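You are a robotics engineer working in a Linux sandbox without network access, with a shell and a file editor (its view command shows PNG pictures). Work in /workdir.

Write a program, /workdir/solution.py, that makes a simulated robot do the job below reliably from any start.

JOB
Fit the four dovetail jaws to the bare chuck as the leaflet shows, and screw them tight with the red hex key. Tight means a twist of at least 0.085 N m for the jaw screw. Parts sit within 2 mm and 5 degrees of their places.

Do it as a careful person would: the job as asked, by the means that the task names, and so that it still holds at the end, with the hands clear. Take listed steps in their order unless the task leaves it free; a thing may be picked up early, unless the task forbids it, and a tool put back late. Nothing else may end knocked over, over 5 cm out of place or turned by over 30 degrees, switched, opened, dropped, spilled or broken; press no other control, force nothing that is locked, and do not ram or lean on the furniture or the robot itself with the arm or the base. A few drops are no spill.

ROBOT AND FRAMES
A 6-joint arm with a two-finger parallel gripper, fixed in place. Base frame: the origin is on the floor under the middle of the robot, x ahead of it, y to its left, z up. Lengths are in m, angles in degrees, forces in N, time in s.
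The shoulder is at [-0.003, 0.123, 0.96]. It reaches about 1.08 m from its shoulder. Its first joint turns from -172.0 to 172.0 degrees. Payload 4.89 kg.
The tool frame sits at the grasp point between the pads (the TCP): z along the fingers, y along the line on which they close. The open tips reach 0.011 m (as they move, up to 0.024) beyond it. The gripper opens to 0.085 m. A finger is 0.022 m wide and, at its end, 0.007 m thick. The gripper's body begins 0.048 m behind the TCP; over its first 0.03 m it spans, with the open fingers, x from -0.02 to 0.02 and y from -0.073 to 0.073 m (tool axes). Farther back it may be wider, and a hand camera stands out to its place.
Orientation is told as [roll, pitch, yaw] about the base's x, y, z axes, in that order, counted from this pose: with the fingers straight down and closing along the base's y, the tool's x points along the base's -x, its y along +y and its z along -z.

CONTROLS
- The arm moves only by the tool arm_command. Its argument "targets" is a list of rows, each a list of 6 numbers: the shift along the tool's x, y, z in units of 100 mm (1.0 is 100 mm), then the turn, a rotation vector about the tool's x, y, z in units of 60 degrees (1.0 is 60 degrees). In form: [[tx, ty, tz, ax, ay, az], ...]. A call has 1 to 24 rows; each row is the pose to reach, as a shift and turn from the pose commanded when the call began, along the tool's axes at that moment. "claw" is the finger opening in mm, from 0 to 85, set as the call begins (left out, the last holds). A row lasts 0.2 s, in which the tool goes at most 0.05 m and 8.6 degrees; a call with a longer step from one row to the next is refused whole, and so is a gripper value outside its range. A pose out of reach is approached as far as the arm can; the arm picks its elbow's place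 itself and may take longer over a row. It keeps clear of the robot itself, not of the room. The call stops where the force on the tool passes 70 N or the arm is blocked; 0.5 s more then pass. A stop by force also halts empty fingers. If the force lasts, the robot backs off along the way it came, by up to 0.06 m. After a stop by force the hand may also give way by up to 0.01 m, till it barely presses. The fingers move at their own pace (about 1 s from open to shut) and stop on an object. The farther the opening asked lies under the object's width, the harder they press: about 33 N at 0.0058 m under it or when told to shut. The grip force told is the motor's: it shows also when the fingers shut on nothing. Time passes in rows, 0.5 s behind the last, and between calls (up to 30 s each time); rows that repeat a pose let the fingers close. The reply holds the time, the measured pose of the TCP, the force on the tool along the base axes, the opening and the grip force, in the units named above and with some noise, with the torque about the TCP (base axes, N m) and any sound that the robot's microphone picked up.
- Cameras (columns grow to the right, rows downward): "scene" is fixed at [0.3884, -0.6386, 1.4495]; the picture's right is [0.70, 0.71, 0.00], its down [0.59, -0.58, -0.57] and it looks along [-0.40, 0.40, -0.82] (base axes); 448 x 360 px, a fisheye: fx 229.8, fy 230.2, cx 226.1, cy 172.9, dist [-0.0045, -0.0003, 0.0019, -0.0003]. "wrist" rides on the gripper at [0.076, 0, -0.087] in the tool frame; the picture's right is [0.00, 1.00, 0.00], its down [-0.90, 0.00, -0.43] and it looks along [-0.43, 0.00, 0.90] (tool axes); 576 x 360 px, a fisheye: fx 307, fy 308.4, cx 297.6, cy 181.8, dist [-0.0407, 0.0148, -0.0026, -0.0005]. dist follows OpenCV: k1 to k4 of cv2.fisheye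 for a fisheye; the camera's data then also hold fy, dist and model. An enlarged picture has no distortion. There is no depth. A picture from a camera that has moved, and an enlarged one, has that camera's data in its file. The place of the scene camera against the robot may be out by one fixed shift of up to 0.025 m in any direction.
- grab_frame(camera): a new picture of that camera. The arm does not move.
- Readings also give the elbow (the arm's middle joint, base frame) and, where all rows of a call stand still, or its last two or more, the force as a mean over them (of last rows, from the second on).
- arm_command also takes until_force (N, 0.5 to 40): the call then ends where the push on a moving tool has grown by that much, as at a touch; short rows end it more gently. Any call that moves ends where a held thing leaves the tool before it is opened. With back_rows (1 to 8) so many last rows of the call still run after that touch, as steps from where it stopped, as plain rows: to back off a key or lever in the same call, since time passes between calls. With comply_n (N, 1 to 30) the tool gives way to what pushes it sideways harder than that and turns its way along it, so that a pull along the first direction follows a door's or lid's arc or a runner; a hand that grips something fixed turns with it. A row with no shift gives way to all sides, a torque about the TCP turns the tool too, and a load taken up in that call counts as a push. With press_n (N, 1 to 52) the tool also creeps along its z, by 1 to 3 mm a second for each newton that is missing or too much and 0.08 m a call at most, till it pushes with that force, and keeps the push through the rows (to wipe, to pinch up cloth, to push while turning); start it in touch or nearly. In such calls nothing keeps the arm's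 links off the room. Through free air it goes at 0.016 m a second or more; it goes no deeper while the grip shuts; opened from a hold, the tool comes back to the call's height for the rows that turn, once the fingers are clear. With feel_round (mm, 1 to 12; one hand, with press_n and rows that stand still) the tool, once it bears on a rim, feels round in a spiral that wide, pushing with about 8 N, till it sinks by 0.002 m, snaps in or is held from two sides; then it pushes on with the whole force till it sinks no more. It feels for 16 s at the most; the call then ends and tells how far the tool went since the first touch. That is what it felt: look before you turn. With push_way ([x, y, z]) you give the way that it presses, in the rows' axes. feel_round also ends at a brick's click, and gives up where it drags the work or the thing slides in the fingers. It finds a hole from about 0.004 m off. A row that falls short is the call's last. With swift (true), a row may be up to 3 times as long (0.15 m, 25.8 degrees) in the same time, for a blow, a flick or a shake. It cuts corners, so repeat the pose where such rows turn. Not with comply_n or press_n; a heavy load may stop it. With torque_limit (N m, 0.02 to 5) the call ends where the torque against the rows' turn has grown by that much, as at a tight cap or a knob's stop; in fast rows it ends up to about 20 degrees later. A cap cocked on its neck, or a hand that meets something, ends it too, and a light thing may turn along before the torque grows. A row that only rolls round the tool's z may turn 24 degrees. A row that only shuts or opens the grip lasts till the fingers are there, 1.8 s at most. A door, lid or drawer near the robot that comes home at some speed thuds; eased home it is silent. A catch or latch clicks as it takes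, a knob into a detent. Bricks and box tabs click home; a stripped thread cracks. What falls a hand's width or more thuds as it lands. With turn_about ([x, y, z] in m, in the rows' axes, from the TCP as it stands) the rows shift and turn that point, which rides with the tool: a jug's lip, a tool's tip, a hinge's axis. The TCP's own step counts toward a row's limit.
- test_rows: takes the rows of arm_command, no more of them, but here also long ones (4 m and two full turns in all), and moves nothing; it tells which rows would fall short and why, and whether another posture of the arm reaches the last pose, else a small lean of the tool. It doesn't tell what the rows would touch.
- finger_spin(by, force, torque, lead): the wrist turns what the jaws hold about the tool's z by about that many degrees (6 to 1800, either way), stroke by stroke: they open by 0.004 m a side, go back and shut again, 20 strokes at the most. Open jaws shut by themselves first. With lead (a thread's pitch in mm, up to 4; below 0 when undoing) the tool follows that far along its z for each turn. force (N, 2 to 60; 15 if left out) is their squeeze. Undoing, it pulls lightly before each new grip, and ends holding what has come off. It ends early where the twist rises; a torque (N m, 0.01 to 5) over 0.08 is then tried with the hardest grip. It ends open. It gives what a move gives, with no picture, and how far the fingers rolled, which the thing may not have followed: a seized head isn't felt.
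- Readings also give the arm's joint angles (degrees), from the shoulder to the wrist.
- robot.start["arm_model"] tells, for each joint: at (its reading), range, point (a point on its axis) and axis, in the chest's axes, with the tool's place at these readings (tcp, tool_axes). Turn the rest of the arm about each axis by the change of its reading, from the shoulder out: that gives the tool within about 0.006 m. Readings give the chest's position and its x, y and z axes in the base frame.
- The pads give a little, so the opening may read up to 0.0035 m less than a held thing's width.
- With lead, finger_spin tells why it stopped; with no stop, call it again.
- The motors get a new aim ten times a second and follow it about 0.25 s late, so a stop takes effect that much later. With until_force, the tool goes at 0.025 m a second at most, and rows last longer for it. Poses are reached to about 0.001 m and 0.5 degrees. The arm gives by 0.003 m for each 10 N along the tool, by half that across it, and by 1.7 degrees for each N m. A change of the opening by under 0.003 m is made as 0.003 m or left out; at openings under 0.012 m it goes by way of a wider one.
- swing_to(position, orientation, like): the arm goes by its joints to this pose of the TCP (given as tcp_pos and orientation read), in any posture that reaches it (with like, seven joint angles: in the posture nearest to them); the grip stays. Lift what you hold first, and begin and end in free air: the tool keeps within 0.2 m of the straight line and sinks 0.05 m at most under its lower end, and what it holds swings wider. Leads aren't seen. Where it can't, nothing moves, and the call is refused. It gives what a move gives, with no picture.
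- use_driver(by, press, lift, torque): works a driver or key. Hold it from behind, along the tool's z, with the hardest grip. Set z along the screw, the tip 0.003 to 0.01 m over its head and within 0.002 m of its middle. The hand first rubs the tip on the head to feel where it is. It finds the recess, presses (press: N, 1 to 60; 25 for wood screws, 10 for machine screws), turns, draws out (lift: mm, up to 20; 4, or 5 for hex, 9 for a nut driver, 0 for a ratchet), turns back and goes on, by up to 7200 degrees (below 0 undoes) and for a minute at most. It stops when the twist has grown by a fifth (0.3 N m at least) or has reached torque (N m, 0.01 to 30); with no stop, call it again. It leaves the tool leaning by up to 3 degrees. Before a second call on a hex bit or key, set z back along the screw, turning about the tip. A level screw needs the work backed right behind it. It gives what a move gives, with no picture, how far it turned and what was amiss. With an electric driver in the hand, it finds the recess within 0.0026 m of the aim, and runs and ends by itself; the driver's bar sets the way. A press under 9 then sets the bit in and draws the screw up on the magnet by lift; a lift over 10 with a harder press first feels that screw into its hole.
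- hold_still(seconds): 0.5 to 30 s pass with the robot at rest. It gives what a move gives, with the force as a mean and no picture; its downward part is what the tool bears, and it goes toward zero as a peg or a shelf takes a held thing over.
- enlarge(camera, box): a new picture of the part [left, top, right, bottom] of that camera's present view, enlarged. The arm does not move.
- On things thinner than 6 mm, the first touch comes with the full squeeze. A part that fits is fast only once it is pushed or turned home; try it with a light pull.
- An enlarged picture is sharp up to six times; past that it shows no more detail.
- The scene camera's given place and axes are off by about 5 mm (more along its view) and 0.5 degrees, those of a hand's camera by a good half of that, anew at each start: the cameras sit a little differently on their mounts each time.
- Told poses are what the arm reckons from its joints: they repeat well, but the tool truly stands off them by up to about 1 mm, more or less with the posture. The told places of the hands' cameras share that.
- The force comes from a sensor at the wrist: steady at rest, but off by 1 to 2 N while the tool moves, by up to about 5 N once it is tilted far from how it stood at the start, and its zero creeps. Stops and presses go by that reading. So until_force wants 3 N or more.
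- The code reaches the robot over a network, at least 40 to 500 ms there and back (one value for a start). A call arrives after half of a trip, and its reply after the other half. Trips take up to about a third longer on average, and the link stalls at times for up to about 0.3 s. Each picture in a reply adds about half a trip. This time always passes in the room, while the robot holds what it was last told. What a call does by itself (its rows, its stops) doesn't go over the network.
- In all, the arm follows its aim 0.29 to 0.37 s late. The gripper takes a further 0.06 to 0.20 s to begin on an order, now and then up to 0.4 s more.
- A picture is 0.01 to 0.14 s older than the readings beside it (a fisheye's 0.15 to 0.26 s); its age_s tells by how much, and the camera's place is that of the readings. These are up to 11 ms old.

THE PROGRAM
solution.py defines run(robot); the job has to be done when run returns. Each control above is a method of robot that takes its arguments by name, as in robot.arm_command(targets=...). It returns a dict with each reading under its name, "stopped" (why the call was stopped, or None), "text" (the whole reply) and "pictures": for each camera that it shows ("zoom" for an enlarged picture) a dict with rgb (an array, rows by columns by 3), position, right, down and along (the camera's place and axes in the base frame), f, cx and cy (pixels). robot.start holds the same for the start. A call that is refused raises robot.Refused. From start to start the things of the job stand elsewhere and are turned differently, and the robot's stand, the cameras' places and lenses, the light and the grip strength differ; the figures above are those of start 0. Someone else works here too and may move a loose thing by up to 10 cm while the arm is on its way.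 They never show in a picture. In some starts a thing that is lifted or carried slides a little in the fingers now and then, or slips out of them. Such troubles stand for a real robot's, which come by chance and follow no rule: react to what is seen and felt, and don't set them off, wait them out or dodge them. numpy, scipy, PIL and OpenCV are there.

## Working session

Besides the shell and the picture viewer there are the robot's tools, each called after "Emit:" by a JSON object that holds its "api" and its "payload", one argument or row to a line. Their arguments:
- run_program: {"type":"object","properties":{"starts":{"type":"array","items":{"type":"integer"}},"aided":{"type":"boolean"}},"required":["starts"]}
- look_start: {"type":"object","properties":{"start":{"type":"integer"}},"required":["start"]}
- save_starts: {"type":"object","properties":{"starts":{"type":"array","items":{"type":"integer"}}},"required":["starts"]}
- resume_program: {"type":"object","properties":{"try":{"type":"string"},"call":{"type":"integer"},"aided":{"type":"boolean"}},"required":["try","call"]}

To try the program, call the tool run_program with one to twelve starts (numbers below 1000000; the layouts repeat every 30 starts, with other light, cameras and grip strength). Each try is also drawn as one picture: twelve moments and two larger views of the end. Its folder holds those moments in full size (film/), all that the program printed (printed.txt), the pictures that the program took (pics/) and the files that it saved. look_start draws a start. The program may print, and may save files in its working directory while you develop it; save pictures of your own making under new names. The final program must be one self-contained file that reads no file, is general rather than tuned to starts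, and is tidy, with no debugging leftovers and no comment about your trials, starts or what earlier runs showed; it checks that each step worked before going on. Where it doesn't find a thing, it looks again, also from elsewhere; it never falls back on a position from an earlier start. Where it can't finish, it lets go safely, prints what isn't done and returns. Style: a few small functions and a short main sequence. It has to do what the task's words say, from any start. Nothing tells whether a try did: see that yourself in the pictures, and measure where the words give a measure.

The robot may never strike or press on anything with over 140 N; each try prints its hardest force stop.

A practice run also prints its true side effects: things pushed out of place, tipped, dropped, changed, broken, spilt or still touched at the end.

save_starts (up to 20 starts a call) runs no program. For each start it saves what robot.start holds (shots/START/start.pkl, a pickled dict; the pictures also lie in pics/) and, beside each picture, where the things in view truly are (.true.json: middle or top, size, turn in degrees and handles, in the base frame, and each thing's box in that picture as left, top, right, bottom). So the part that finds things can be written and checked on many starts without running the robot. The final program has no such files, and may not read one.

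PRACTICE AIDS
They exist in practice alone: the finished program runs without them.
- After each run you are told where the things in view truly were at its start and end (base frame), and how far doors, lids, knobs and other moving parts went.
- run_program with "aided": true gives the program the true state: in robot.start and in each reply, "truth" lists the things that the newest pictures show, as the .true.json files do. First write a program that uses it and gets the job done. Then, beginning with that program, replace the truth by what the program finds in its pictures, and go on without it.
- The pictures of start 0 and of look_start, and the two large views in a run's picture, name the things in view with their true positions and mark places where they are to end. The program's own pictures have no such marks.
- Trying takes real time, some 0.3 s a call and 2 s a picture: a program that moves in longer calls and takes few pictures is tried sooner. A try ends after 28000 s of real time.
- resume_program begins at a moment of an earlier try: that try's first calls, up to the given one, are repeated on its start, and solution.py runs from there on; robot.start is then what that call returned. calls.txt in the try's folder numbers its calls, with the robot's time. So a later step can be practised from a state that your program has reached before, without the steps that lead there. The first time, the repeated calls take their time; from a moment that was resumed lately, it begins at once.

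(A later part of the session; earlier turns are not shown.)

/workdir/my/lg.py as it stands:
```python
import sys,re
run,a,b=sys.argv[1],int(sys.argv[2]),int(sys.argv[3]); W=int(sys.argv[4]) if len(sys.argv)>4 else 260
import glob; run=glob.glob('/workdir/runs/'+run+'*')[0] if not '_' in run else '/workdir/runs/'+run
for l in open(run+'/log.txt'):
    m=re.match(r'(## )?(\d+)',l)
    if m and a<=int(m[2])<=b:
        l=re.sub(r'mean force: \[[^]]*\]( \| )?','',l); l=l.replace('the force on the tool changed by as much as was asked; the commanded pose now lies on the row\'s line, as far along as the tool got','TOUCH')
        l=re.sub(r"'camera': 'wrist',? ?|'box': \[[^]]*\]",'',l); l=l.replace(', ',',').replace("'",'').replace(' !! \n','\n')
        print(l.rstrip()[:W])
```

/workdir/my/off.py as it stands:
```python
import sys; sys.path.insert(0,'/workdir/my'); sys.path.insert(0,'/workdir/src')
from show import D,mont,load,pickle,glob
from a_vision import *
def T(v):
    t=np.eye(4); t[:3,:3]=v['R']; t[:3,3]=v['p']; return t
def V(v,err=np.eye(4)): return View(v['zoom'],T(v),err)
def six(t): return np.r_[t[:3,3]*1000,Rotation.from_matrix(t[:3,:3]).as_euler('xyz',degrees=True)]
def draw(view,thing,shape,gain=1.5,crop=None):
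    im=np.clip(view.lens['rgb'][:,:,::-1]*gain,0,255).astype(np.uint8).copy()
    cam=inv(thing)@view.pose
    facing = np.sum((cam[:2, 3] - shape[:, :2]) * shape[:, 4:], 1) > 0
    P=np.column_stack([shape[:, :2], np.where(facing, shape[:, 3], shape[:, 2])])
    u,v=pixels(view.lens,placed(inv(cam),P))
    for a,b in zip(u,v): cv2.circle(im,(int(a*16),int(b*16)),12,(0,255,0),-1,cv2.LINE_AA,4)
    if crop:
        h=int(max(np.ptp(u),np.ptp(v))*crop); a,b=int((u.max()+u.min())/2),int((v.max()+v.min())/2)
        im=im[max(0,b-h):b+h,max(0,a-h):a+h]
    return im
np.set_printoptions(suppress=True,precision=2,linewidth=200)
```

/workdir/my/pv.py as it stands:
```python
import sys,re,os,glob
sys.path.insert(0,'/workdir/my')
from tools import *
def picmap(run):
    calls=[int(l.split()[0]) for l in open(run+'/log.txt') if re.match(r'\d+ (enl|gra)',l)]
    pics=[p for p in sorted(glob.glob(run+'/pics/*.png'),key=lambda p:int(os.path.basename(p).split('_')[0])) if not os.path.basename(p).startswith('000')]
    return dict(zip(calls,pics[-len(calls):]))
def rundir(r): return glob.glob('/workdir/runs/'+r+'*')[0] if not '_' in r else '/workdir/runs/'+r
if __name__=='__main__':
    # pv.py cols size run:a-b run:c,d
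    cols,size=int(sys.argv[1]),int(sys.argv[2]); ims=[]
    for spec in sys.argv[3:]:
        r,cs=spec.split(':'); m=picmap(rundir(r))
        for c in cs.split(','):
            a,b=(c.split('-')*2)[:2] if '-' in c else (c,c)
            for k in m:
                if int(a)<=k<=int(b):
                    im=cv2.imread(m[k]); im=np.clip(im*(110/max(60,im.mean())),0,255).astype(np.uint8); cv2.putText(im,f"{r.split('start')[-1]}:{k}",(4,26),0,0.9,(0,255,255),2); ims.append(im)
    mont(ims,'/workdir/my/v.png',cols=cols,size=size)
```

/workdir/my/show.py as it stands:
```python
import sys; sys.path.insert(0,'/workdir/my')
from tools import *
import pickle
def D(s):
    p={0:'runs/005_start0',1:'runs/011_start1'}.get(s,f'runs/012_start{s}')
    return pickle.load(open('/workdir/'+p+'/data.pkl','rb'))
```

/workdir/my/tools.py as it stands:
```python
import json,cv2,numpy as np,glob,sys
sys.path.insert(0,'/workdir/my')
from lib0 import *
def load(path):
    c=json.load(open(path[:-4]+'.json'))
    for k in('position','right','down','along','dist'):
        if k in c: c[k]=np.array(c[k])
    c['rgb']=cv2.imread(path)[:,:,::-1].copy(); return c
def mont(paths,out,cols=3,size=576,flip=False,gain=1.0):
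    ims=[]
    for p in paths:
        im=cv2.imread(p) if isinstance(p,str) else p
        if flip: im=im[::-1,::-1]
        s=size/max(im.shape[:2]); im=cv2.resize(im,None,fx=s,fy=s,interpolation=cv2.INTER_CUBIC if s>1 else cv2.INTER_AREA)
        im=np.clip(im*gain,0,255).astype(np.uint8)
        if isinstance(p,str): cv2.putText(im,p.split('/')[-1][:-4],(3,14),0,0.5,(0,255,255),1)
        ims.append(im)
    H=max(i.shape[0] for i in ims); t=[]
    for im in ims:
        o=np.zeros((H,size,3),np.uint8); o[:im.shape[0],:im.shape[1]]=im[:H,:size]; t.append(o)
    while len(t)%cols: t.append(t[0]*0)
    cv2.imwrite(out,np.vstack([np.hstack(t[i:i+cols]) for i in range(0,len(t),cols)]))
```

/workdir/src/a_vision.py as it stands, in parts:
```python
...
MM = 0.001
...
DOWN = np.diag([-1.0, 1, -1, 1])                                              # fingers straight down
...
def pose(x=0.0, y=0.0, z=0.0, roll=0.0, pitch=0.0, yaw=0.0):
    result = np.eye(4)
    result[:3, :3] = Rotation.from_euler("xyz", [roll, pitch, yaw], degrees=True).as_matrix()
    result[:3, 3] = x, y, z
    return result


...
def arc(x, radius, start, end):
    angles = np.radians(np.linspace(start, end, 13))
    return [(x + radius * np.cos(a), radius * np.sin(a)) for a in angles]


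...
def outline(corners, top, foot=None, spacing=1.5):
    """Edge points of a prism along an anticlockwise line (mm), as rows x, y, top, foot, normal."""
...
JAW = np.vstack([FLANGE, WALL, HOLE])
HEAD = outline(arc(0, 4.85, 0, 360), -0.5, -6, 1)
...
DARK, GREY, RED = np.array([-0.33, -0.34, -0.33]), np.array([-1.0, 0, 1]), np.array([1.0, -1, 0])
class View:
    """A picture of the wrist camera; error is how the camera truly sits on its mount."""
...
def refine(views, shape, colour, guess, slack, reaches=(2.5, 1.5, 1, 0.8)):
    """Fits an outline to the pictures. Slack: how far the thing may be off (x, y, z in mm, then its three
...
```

View /workdir/my/v.png

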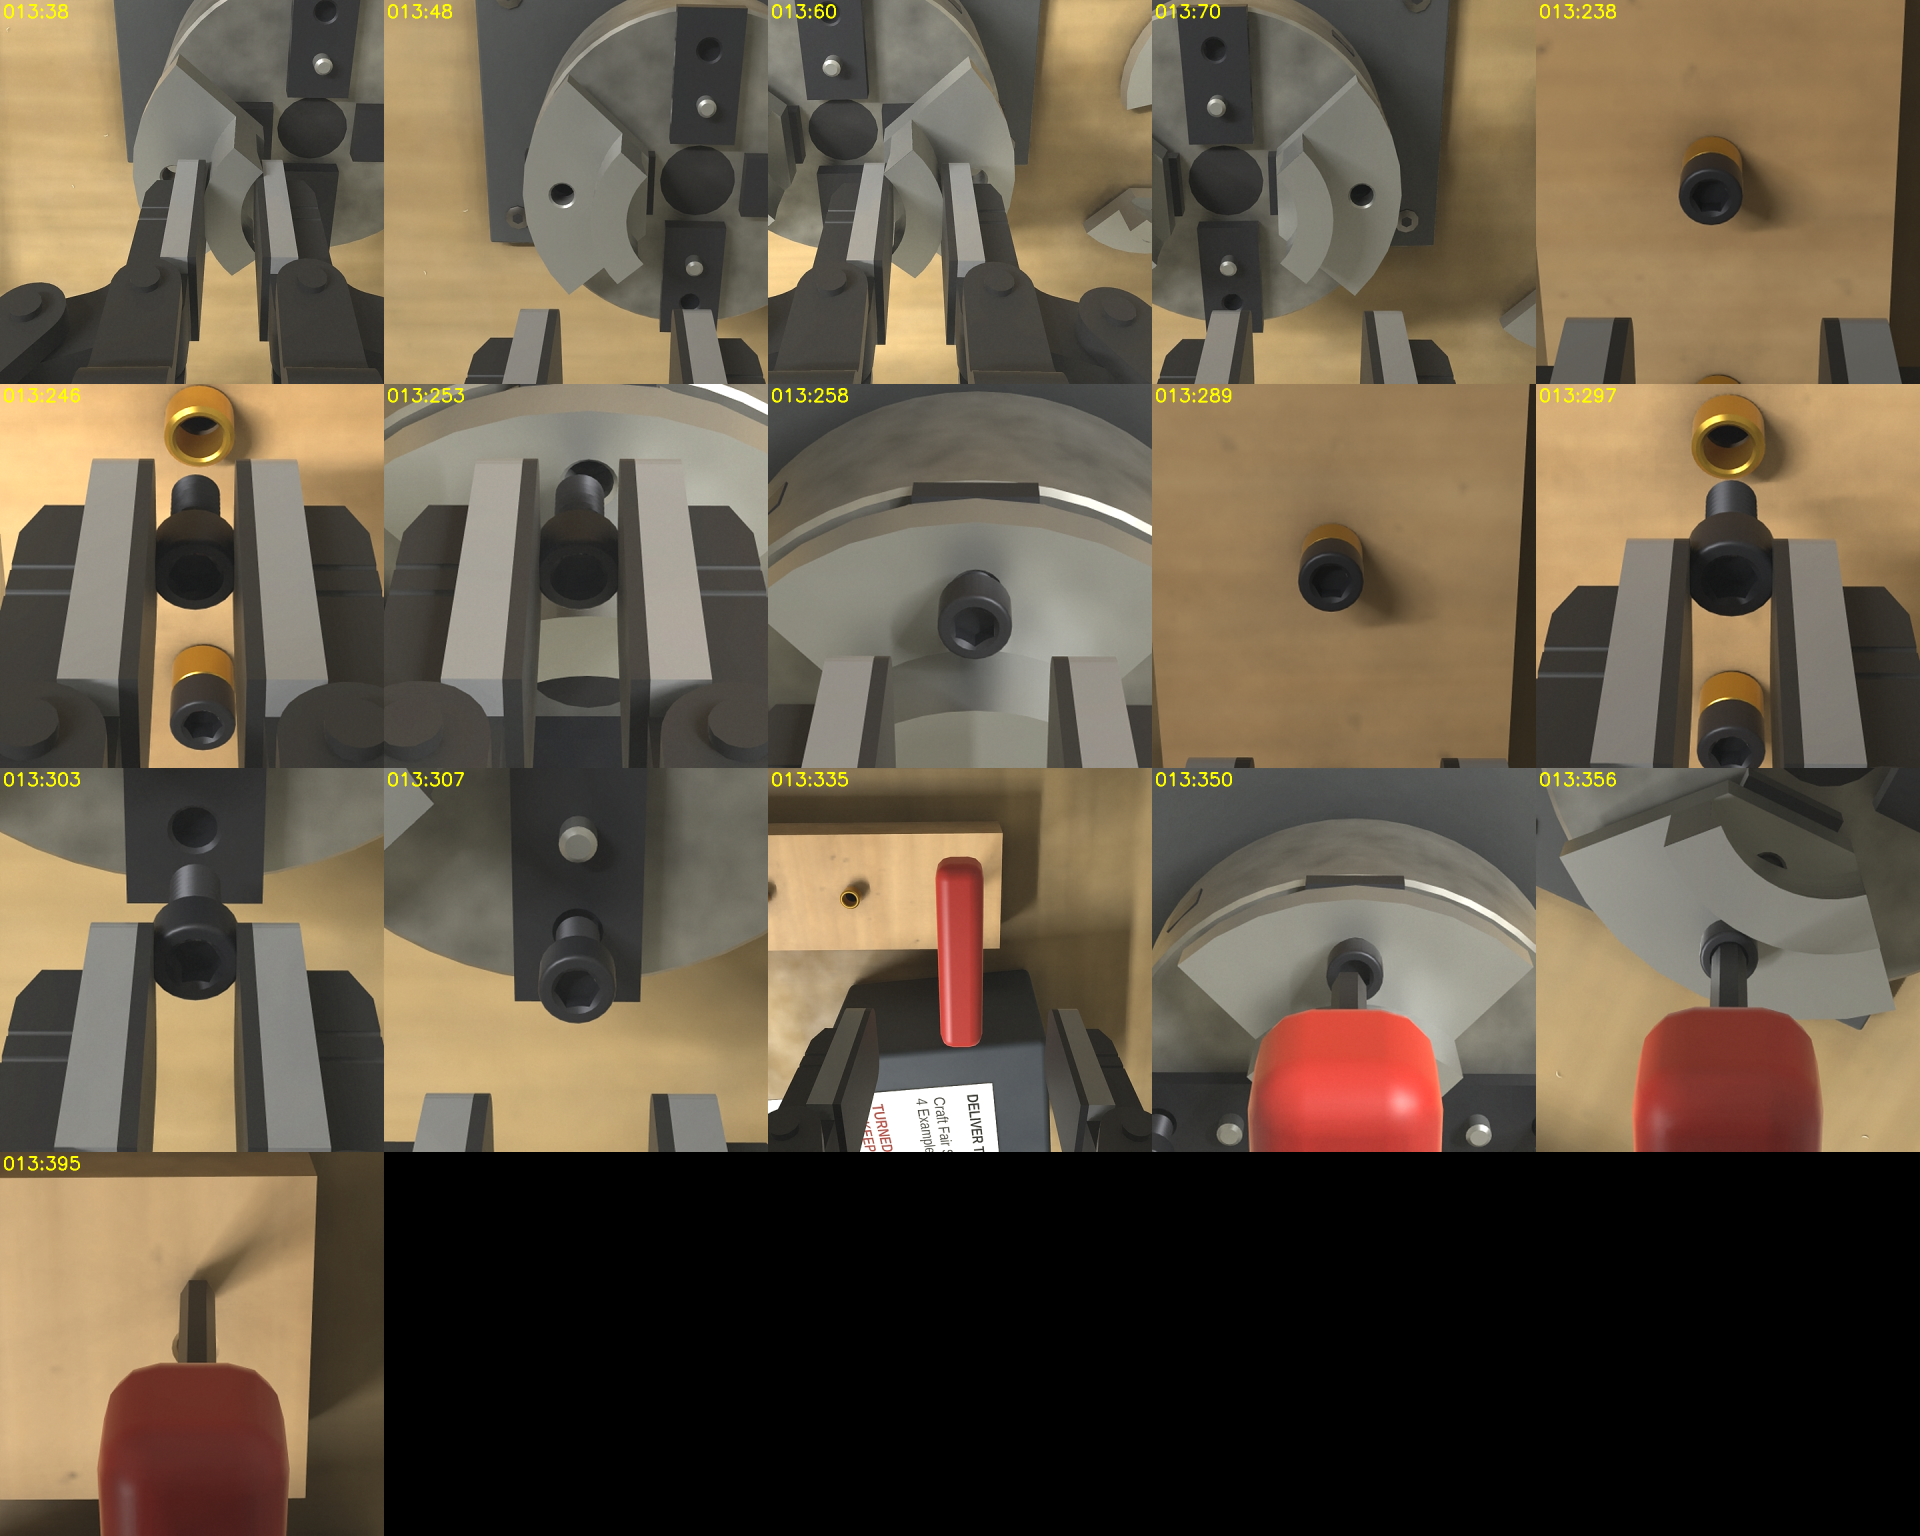

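```bash
cd /workdir; for c in 335 350 356 364 366 375 377 395; do grep "^$c enl" runs/013_start5/log.txt | grep -o 'key \[[^;]*' | sed "s/^/$c /"; done; python3 my/lg.py 013 357 365 200 | grep -v enl; cd my; cat > t7.py <<'E'
from off import *
from pv import picmap
import re
def runview(run,call,err):
    run='/workdir/runs/'+run; m=picmap(run); tool=None
    for l in open(run+'/log.txt'):
        k=re.match(r'(\d+) .* p(\[.*?\]) o(\[.*?\])',l)
        if k and int(k[1])<call: tool=pose(*eval(k[2]),*eval(k[3]))@DOWN
    return View(load(m[call]),tool,err)
def logged(run,tag,call=None):
    out=[]
    for l in open('/workdir/runs/'+run+'/log.txt'):
        if l.startswith('##') and l.split()[3]==tag and (call is None or int(l.split()[1])==call):
            out.append([pose(*(np.array(v.split(),float)*[MM,MM,MM,1,1,1])) for v in re.findall('<(.*?)>',l)])
    return out
if __name__=='__main__':
    R='013_start5'; ch,err=logged(R,'calibrate')[0]; ims=[]
    SCREW=np.vstack([HEAD,outline(arc(0,2.6,0,360),-18,-18,1)])
    for c,x in((246,-5),(253,-5),(297,5),(303,5)):
        v=runview(R,c,err); g=v.tool@pose(x*MM,0,.019)@DOWN
        cam=inv(g)@v.pose; 
        sh=SCREW[(abs(SCREW[:,5])<.75)&((SCREW[:,2]>-.01)|(SCREW[:,4]*cam[0,3]>0))]
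        t,s,_=refine([v],sh,DARK,g,(2,2,.5,0,2),(2,1.2,.8)); print(c,round(s,2),six(inv(v.tool)@t@DOWN),six(t))
        ims.append(draw(v,t,sh))
    for c in (48,70):
        v=runview(R,c,err); seat=ch@pose(z=-.003,yaw=-90 if c==48 else 90)
        t,s,_=refine([v],JAW,None,seat,(2,2,0,0,0,3)); print(c,s,six(inv(seat)@t)); ims.append(draw(v,t,JAW))
    for c in (253,258,350):
        v=runview(R,c,err); seat=ch@pose(z=-.003,yaw=-90)
        t,s,_=refine([v],JAW,None,seat,(2,2,0,0,0,1)); print(c,s,six(inv(seat)@t)); ims.append(draw(v,seat,JAW))
    mont(ims,'v.png',cols=5,size=384)
E
python3 t7.py
```

```text
335 key [0.9, 0.019, 0.797] y-95.0 t0 z[0.744, 0.85]
350 key [0.781, 0.186, 0.892] y90.0 t0 z[0.839, 0.945]
356 key [0.78, 0.185, 0.881] y-64.0 t1 z[0.827, 0.935]
364 key [0.781, 0.263, 0.886] y90.0 t3 z[0.831, 0.941]
366 key [0.78, 0.264, 0.867] y2.0 t1 z[0.813, 0.92]
375 key [0.821, 0.223, 0.889] y90.0 t4 z[0.834, 0.944]
377 key [0.82, 0.224, 0.889] y-3.0 t2 z[0.835, 0.943]
395 key [0.901, 0.025, 0.824] y-96.0 t6 z[0.768, 0.881]
357 arm {n: 2} t645.1 p[0.7799,0.1853,0.9587] o[0.3,-2.7,-62.7] F[-0.7,-0.7,-0.9] T[0.06,-0.1,0.01] w0.0161 g22.0 j6 67.5
358 arm {n: 2} t646.4 p[0.7797,0.1854,0.9745] o[0.3,-2.7,-62.7] F[-0.4,-0.7,-1.0] T[0.07,-0.09,-0.02] w0.0161 g22.0 j6 67.5
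359 arm {n: 21} t651.5 p[0.7807,0.2635,0.9746] o[0.0,-0.2,89.8] F[-0.4,-0.5,-0.9] T[0.05,-0.08,-0.01] w0.0161 g21.8 j6 -79.8
360 arm {n: 2} t652.8 p[0.7811,0.2656,0.9551] o[-0.1,0.3,90.2] F[-0.5,-0.3,-0.7] T[0.03,-0.09,0.0] w0.0161 g21.4 j6 -80.0
361 arm {n: 2} t654.1 p[0.7816,0.264,0.9394] o[0.0,-0.2,89.7] F[-0.4,-0.6,-0.8] T[0.06,-0.08,0.01] w0.0161 g22.0 j6 -79.7
362 arm {n: 2} t655.4 p[0.7803,0.2648,0.9391] o[-0.1,0.3,90.2] F[-0.2,-0.5,-0.5] T[0.07,-0.07,0.01] w0.0161 g21.2 j6 -80.0
363 arm {n: 2} t656.7 p[0.781,0.2643,0.939] o[0.0,-0.2,89.7] F[-0.7,0.1,-0.5] T[-0.03,-0.12,-0.01] w0.0161 g22.3 j6 -79.7
365 use {by: 2000,press: 10,lift: 5,torque: 0.15} t720.1 p[0.7797,0.2632,0.9197] o[0.1,-2.8,2.6] F[-0.5,-0.3,-0.6] T[0.11,-0.19,0.0] w0.0161 g21.9 j6 7.5 !! turned: 150.0 | stopped: the bit has found 
246 0.85 [-5.09  0.04 18.99  0.   -0.34 -0.  ] [709.79  36.38 807.4   -0.1   -0.14  -6.  ]
253 0.55 [-4.28 -0.93 19.01  0.    0.    0.  ] [781.95 183.91 847.87   0.     0.2   89.8 ]
297 0.95 [ 4.95  0.16 18.98 -0.   -0.23  0.  ] [800.96  28.98 808.21   0.1   -0.43  -5.8 ]
303 0.8 [ 5.25 -0.3  18.98  0.   -0.08  0.  ] [820.62 224.33 848.03   0.1    0.02   0.1 ]
48 0.8050847457627118 [-1.04 -0.12  0.    0.    0.    0.13]
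70 0.923728813559322 [-0.92  0.07  0.    0.    0.   -0.02]
253 0.5084745762711864 [-1.22  0.05  0.    0.    0.   -0.19]
258 0.4406779661016949 [-1.45 -0.2   0.    0.    0.   -0.03]
350 0.6186440677966102 [-1.33 -0.21  0.    0.    0.    0.14]
```

View /workdir/my/v.png

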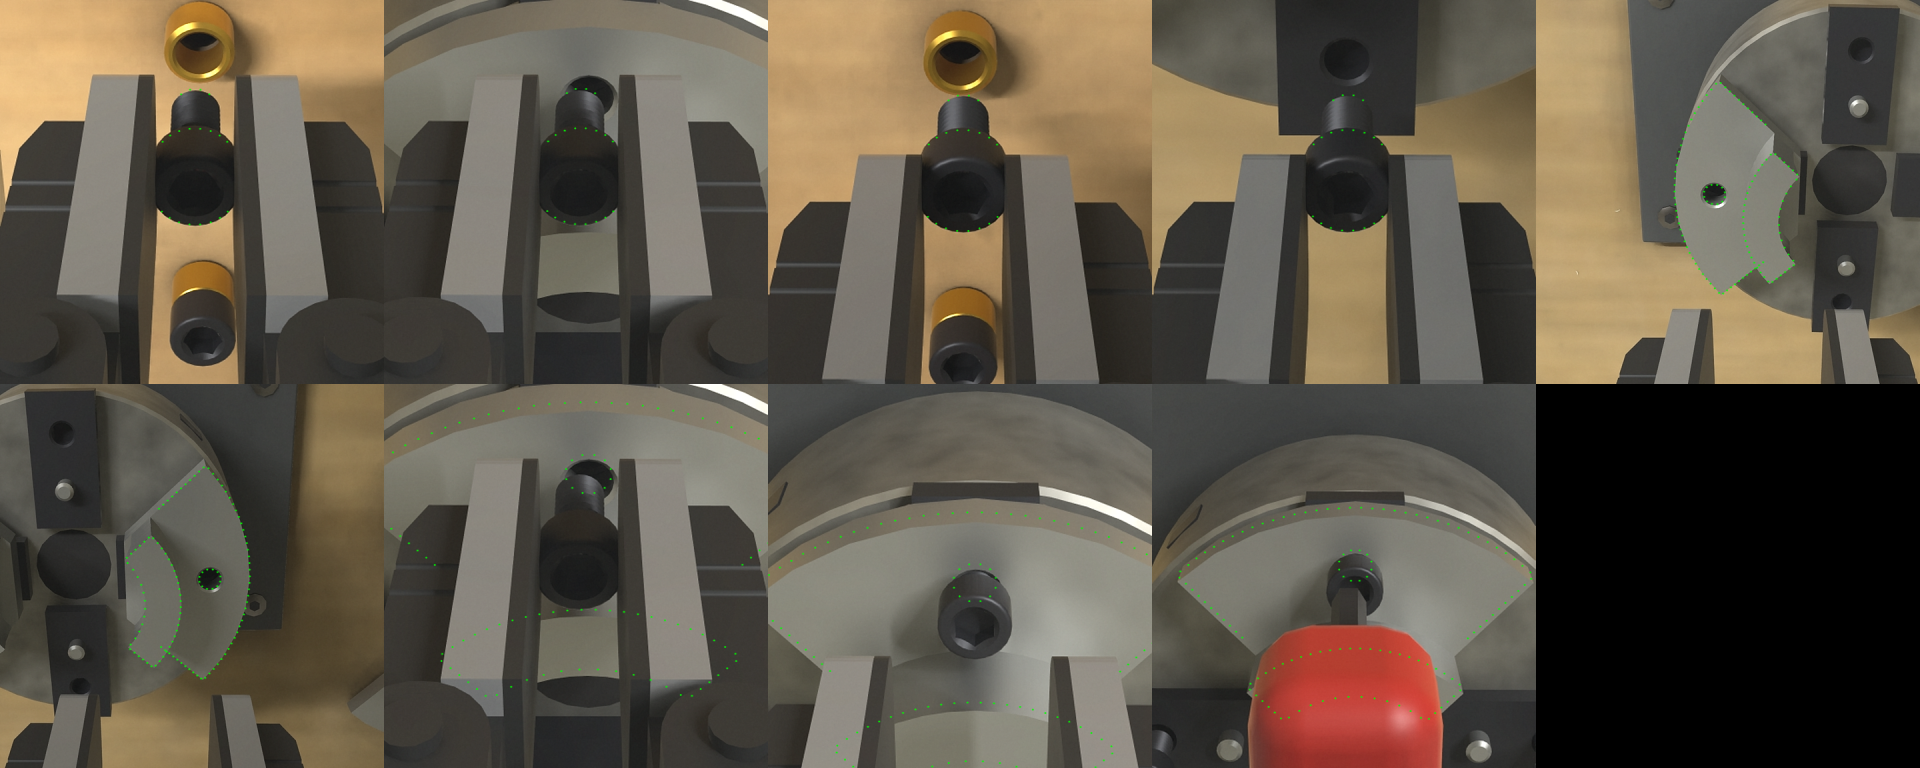

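```bash
cd /workdir; ls; cat mk.sh; wc -l src/*; cat src/a_vision.py
```

```text
mk.sh
my
pics
runs
shots
solution.py
src
start0
#!/bin/bash
cd /workdir; cat src/a_vision.py src/b_job.py src/z_debug.py $1 > solution.py; python3 -c "import ast;ast.parse(open('solution.py').read())"
  216 src/a_vision.py
  482 src/b_job.py
   53 src/z_debug.py
  751 total
"""Fits the four dovetail jaws to the chuck, sets their screws and tightens them with the red hex key.

Poses are 4 x 4 matrices in the base frame; lengths are in m and angles in degrees.
"""
import itertools
from collections import namedtuple

import cv2
import numpy as np
from numpy.linalg import inv, norm
from scipy.ndimage import gaussian_filter1d
from scipy.optimize import least_squares
from scipy.spatial.transform import Rotation
from scipy.stats import theilslopes

MM = 0.001
BENCH_Z, SLIDE_Z, RACKED_SCREW_Z, RACKED_KEY_Z = 0.740, 0.818, 0.783, 0.850   # heights of top faces
CAMERA = (0.076, 0, -0.087)                                                   # in the tool frame
DOWN = np.diag([-1.0, 1, -1, 1])                                              # fingers straight down
LOOK = 0.11                                                                   # a last look is taken from this far back
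Grasp = namedtuple("Grasp", "pose opening width lean")


class Mishap(Exception):
    """A step did not go as it should."""


# ---------------------------------------------------------------- geometry

def pose(x=0.0, y=0.0, z=0.0, roll=0.0, pitch=0.0, yaw=0.0):
    result = np.eye(4)
    result[:3, :3] = Rotation.from_euler("xyz", [roll, pitch, yaw], degrees=True).as_matrix()
    result[:3, 3] = x, y, z
    return result


def placed(frame, points):
    return np.asarray(points) @ frame[:3, :3].T + frame[:3, 3]


def heading(vector):
    return np.degrees(np.arctan2(vector[1], vector[0]))


def wrapped(angle, period=360):
    return (angle + period / 2) % period - period / 2


def gap(a, b):
    return norm(a[:2, 3] - b[:2, 3])


def square(half, step):
    """A flat grid of points round the origin."""
    ticks = np.arange(-round(half / step), round(half / step) + 1) * step
    return np.stack(np.meshgrid(ticks, ticks, [0.0], indexing="ij"), -1)[:, :, 0]


def arc(x, radius, start, end):
    angles = np.radians(np.linspace(start, end, 13))
    return [(x + radius * np.cos(a), radius * np.sin(a)) for a in angles]


def box(x0, x1, half):
    return [(x0, -half), (x1, -half), (x1, half), (x0, half), (x0, -half)]


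def outline(corners, top, foot=None, spacing=1.5):
    """Edge points of a prism along an anticlockwise line (mm), as rows x, y, top, foot, normal."""
    rows = []
    for a, b in zip(np.array(corners[:-1], float), np.array(corners[1:], float)):
        count = max(1, int(norm(b - a) / spacing))
        dx, dy = (b - a) / norm(b - a)
        for share in (np.arange(count) + 0.5) / count:
            rows.append([*np.array([*(a + share * (b - a)), top, top if foot is None else foot]) * MM, dy, -dx])
    return np.array(rows)


# A jaw's origin lies under it, on the axis of the chuck that it is fitted to; x points outward.
# The origins of the chuck, a screw and the key lie in the middle of their tops.
SLIDES = np.vstack([outline([(x * c - y * s, x * s + y * c) for x, y in line], top, foot, 3)
                    for c, s in ((1, 0), (0, 1), (-1, 0), (0, -1))
                    for line, top, foot in (([(46, 9), (13, 9), (13, -9), (46, -9)], 0, -5),
                                            (arc(40, 2.7, 0, 360), -0.7, -0.7), (arc(0, 11, 20, 70)[::3], -5, -5))])
FLANGE = outline([(25.5, -20.2)] + arc(4, 47.1, -43, 43) + [(25.5, 20.2)], 11)
WALL = outline(arc(4, 27.4, -43, 43) + arc(4, 18.2, 43, -43) + [(24.0, -18.7)], 27)
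HOLE = outline(arc(40, 3.1, 360, 0), 10.3)
JAW = np.vstack([FLANGE, WALL, HOLE])
HEAD = outline(arc(0, 4.85, 0, 360), -0.5, -6, 1)
HANDLE = np.vstack([outline(line, -2.5, -13.5) for line in
                    ([(-30, -7.8), (30, -7.8)], [(30, 7.8), (-30, 7.8)], [(35, -4), (35, 4)], [(-35, 4), (-35, -4)])])


def cross_pattern(x, y):
    return np.where(np.hypot(x, y) < 46, np.minimum(abs(x), abs(y)) < 9.8, np.nan)


def jaw_pattern(x, y):
    radius, slant = np.hypot(x + 29.5, y), abs(y) * 0.731 - (x + 29.5) * 0.682
    outside = np.maximum(np.maximum(radius - 47, 16 - radius), slant)
    return np.where(outside < 10, outside < 0, np.nan)


def head_pattern(x, y):
    return np.where(np.hypot(x, y) < 9, np.hypot(x, y) < 5, np.nan)


def handle_pattern(x, y):
    outside = np.maximum(abs(x) - 37, abs(y) - 9)
    return np.where(outside < 12, outside < 0, np.nan)


# ---------------------------------------------------------------- seeing

# Weights on the logarithms of red, green and blue.
DARK, GREY, RED = np.array([-0.33, -0.34, -0.33]), np.array([-1.0, 0, 1]), np.array([1.0, -1, 0])


class View:
    """A picture of the wrist camera; error is how the camera truly sits on its mount."""

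    def __init__(self, picture, tool, error):
        self.lens, self.tool = picture, tool
        self.image = np.log(cv2.GaussianBlur(picture["rgb"].astype(np.float32), (0, 0), 0.8) + 10)
        self.told = np.eye(4)
        self.told[:3] = np.array([picture[key] for key in ("right", "down", "along", "position")]).T
        self.pose = self.mounted(error)

    def mounted(self, error):
        mount = self.tool @ pose(*CAMERA)
        return mount @ error @ inv(mount) @ self.told

    def colours(self, points):
        """Log colours at a 2-D array of points in the camera's frame, and which of them are in view."""
        u, v = pixels(self.lens, points)
        height, width = self.image.shape[:2]
        seen = (points[..., 2] > 0) & (u > 0) & (u < width - 1) & (v > 0) & (v < height - 1)
        if self.lens.get("model") == "fisheye":
            aside = abs(u - self.lens["cx"])
            seen &= (aside < 55 + 0.2 * v) | (v < 226 + 0.6 * np.maximum(aside - 125, 0))      # not behind the open fingers
        return cv2.remap(self.image, np.float32(u), np.float32(v), cv2.INTER_LINEAR, None, cv2.BORDER_REPLICATE), seen

    def from_above(self, frame, grid):
        return self.colours(placed(inv(self.pose) @ frame, grid))


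def pixels(lens, points):
    x, y, z = np.moveaxis(points, -1, 0)
    scale = 1 / np.maximum(z, 1e-6)
    if lens.get("model") == "fisheye":
        radius = np.hypot(x, y) + 1e-9
        angle = np.arctan2(radius, z)
        scale = angle * np.polyval([*lens["dist"][::-1], 1], angle ** 2) / radius
    return lens["cx"] + lens["f"] * x * scale, lens["cy"] + lens.get("fy", lens["f"]) * y * scale


def spot(view, frame, half, step, pattern, colour, yaws=(0,), count=1):
    """The best matches of a flat pattern in the frame's plane, as (correlation, pose)."""
    grid, patch = square(half, step), square(0.05, step) / MM
    colours, seen = view.from_above(frame, grid)
    image, scores = np.float32(colours @ colour), []
    for yaw in yaws:
        shape = pattern(*np.moveaxis(placed(pose(yaw=-yaw), patch), -1, 0)[:2])
        mask = np.float32(np.isfinite(shape))
        mask, shape = mask / mask.sum(), np.nan_to_num((shape - np.nanmean(shape)) / np.nanstd(shape))
        mean, power, cover, match = (cv2.filter2D(layer, -1, np.float32(kernel)) for layer, kernel in (
            (image, mask), (image ** 2, mask), (np.float32(seen), mask), (image, shape * mask)))
        scores.append(match / np.sqrt(abs(power - mean ** 2) + 0.06 ** 2) * (cover > 0.9))
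    best, found = np.max(scores, 0), []
    for _ in range(count):
        at = np.unravel_index(best.argmax(), best.shape)
        found.append((best[at], frame @ pose(*grid[at], yaw=yaws[np.argmax([s[at] for s in scores])])))
        best[norm(grid - grid[at], axis=-1) < 0.035] = 0
    return found


def edges(view, camera, shape, colour, reach):
    """Searches across a shape's outline; gives its points, their normals and the rays to the edges found."""
    normals = np.pad(shape[:, 4:], ((0, 0), (0, 1)))
    facing = np.sum((camera[:2, 3] - shape[:, :2]) * shape[:, 4:], 1) > 0
    points = np.column_stack([shape[:, :2], np.where(facing, shape[:, 3], shape[:, 2])])
    across = np.arange(-reach, reach, 0.05 * MM)
    rays = placed(inv(camera), points[:, None] + across[:, None] * normals[:, None])
    colours, seen = view.colours(rays)
    slope = gaussian_filter1d(colours, 2.5, axis=1, order=1) * 8
    strength = np.hypot(slope @ DARK, 1.5 * slope @ GREY) if colour is None else -slope @ colour
    at = (strength * np.exp(-0.5 * (across / reach) ** 2)).argmax(1)
    good = seen.all(1) & (strength.max(1) > 0.04)
    return points[good], normals[good], rays[np.arange(len(at)), at][good]


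def refine(views, shape, colour, guess, slack, reaches=(2.5, 1.5, 1, 0.8)):
    """Fits an outline to the pictures. Slack: how far the thing may be off (x, y, z in mm, then its three
    angles) and, with six more, the camera. Gives the pose, the share of the outline found, the camera's error."""
    slack = np.pad(slack, (0, 12 - len(slack))) * np.tile([MM, MM, MM, 1, 1, 1], 2)

    def state(free):
        values = slack.copy()
        values[slack > 0] *= free
        thing, error = guess @ pose(*values[:6]), pose(*values[6:])
        return thing, error, [inv(thing) @ (view.mounted(error) if slack[6] else view.pose) for view in views]

    def misses(free):
        result = []
        for camera, (points, normals, rays) in zip(state(free)[2], found):
            ways = rays @ camera[:3, :3].T
            hits = camera[:3, 3] + ways * ((points[:, 2] - camera[2, 3]) / ways[:, 2])[:, None]
            result.append(np.sum((hits - points) * normals, 1) / MM)
        return np.concatenate(result)

    free = np.zeros(np.count_nonzero(slack))
    for reach in reaches:
        found = [edges(view, camera, shape, colour, reach * MM) for view, camera in zip(views, state(free)[2])]
        free = least_squares(lambda f: np.append(reach / 2 * np.arctan(misses(f) * 2 / reach), f), free).x
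    thing, error, _ = state(free)
    return thing, np.sum(abs(misses(free)) < 0.35) / (len(shape) * len(views)), error
```

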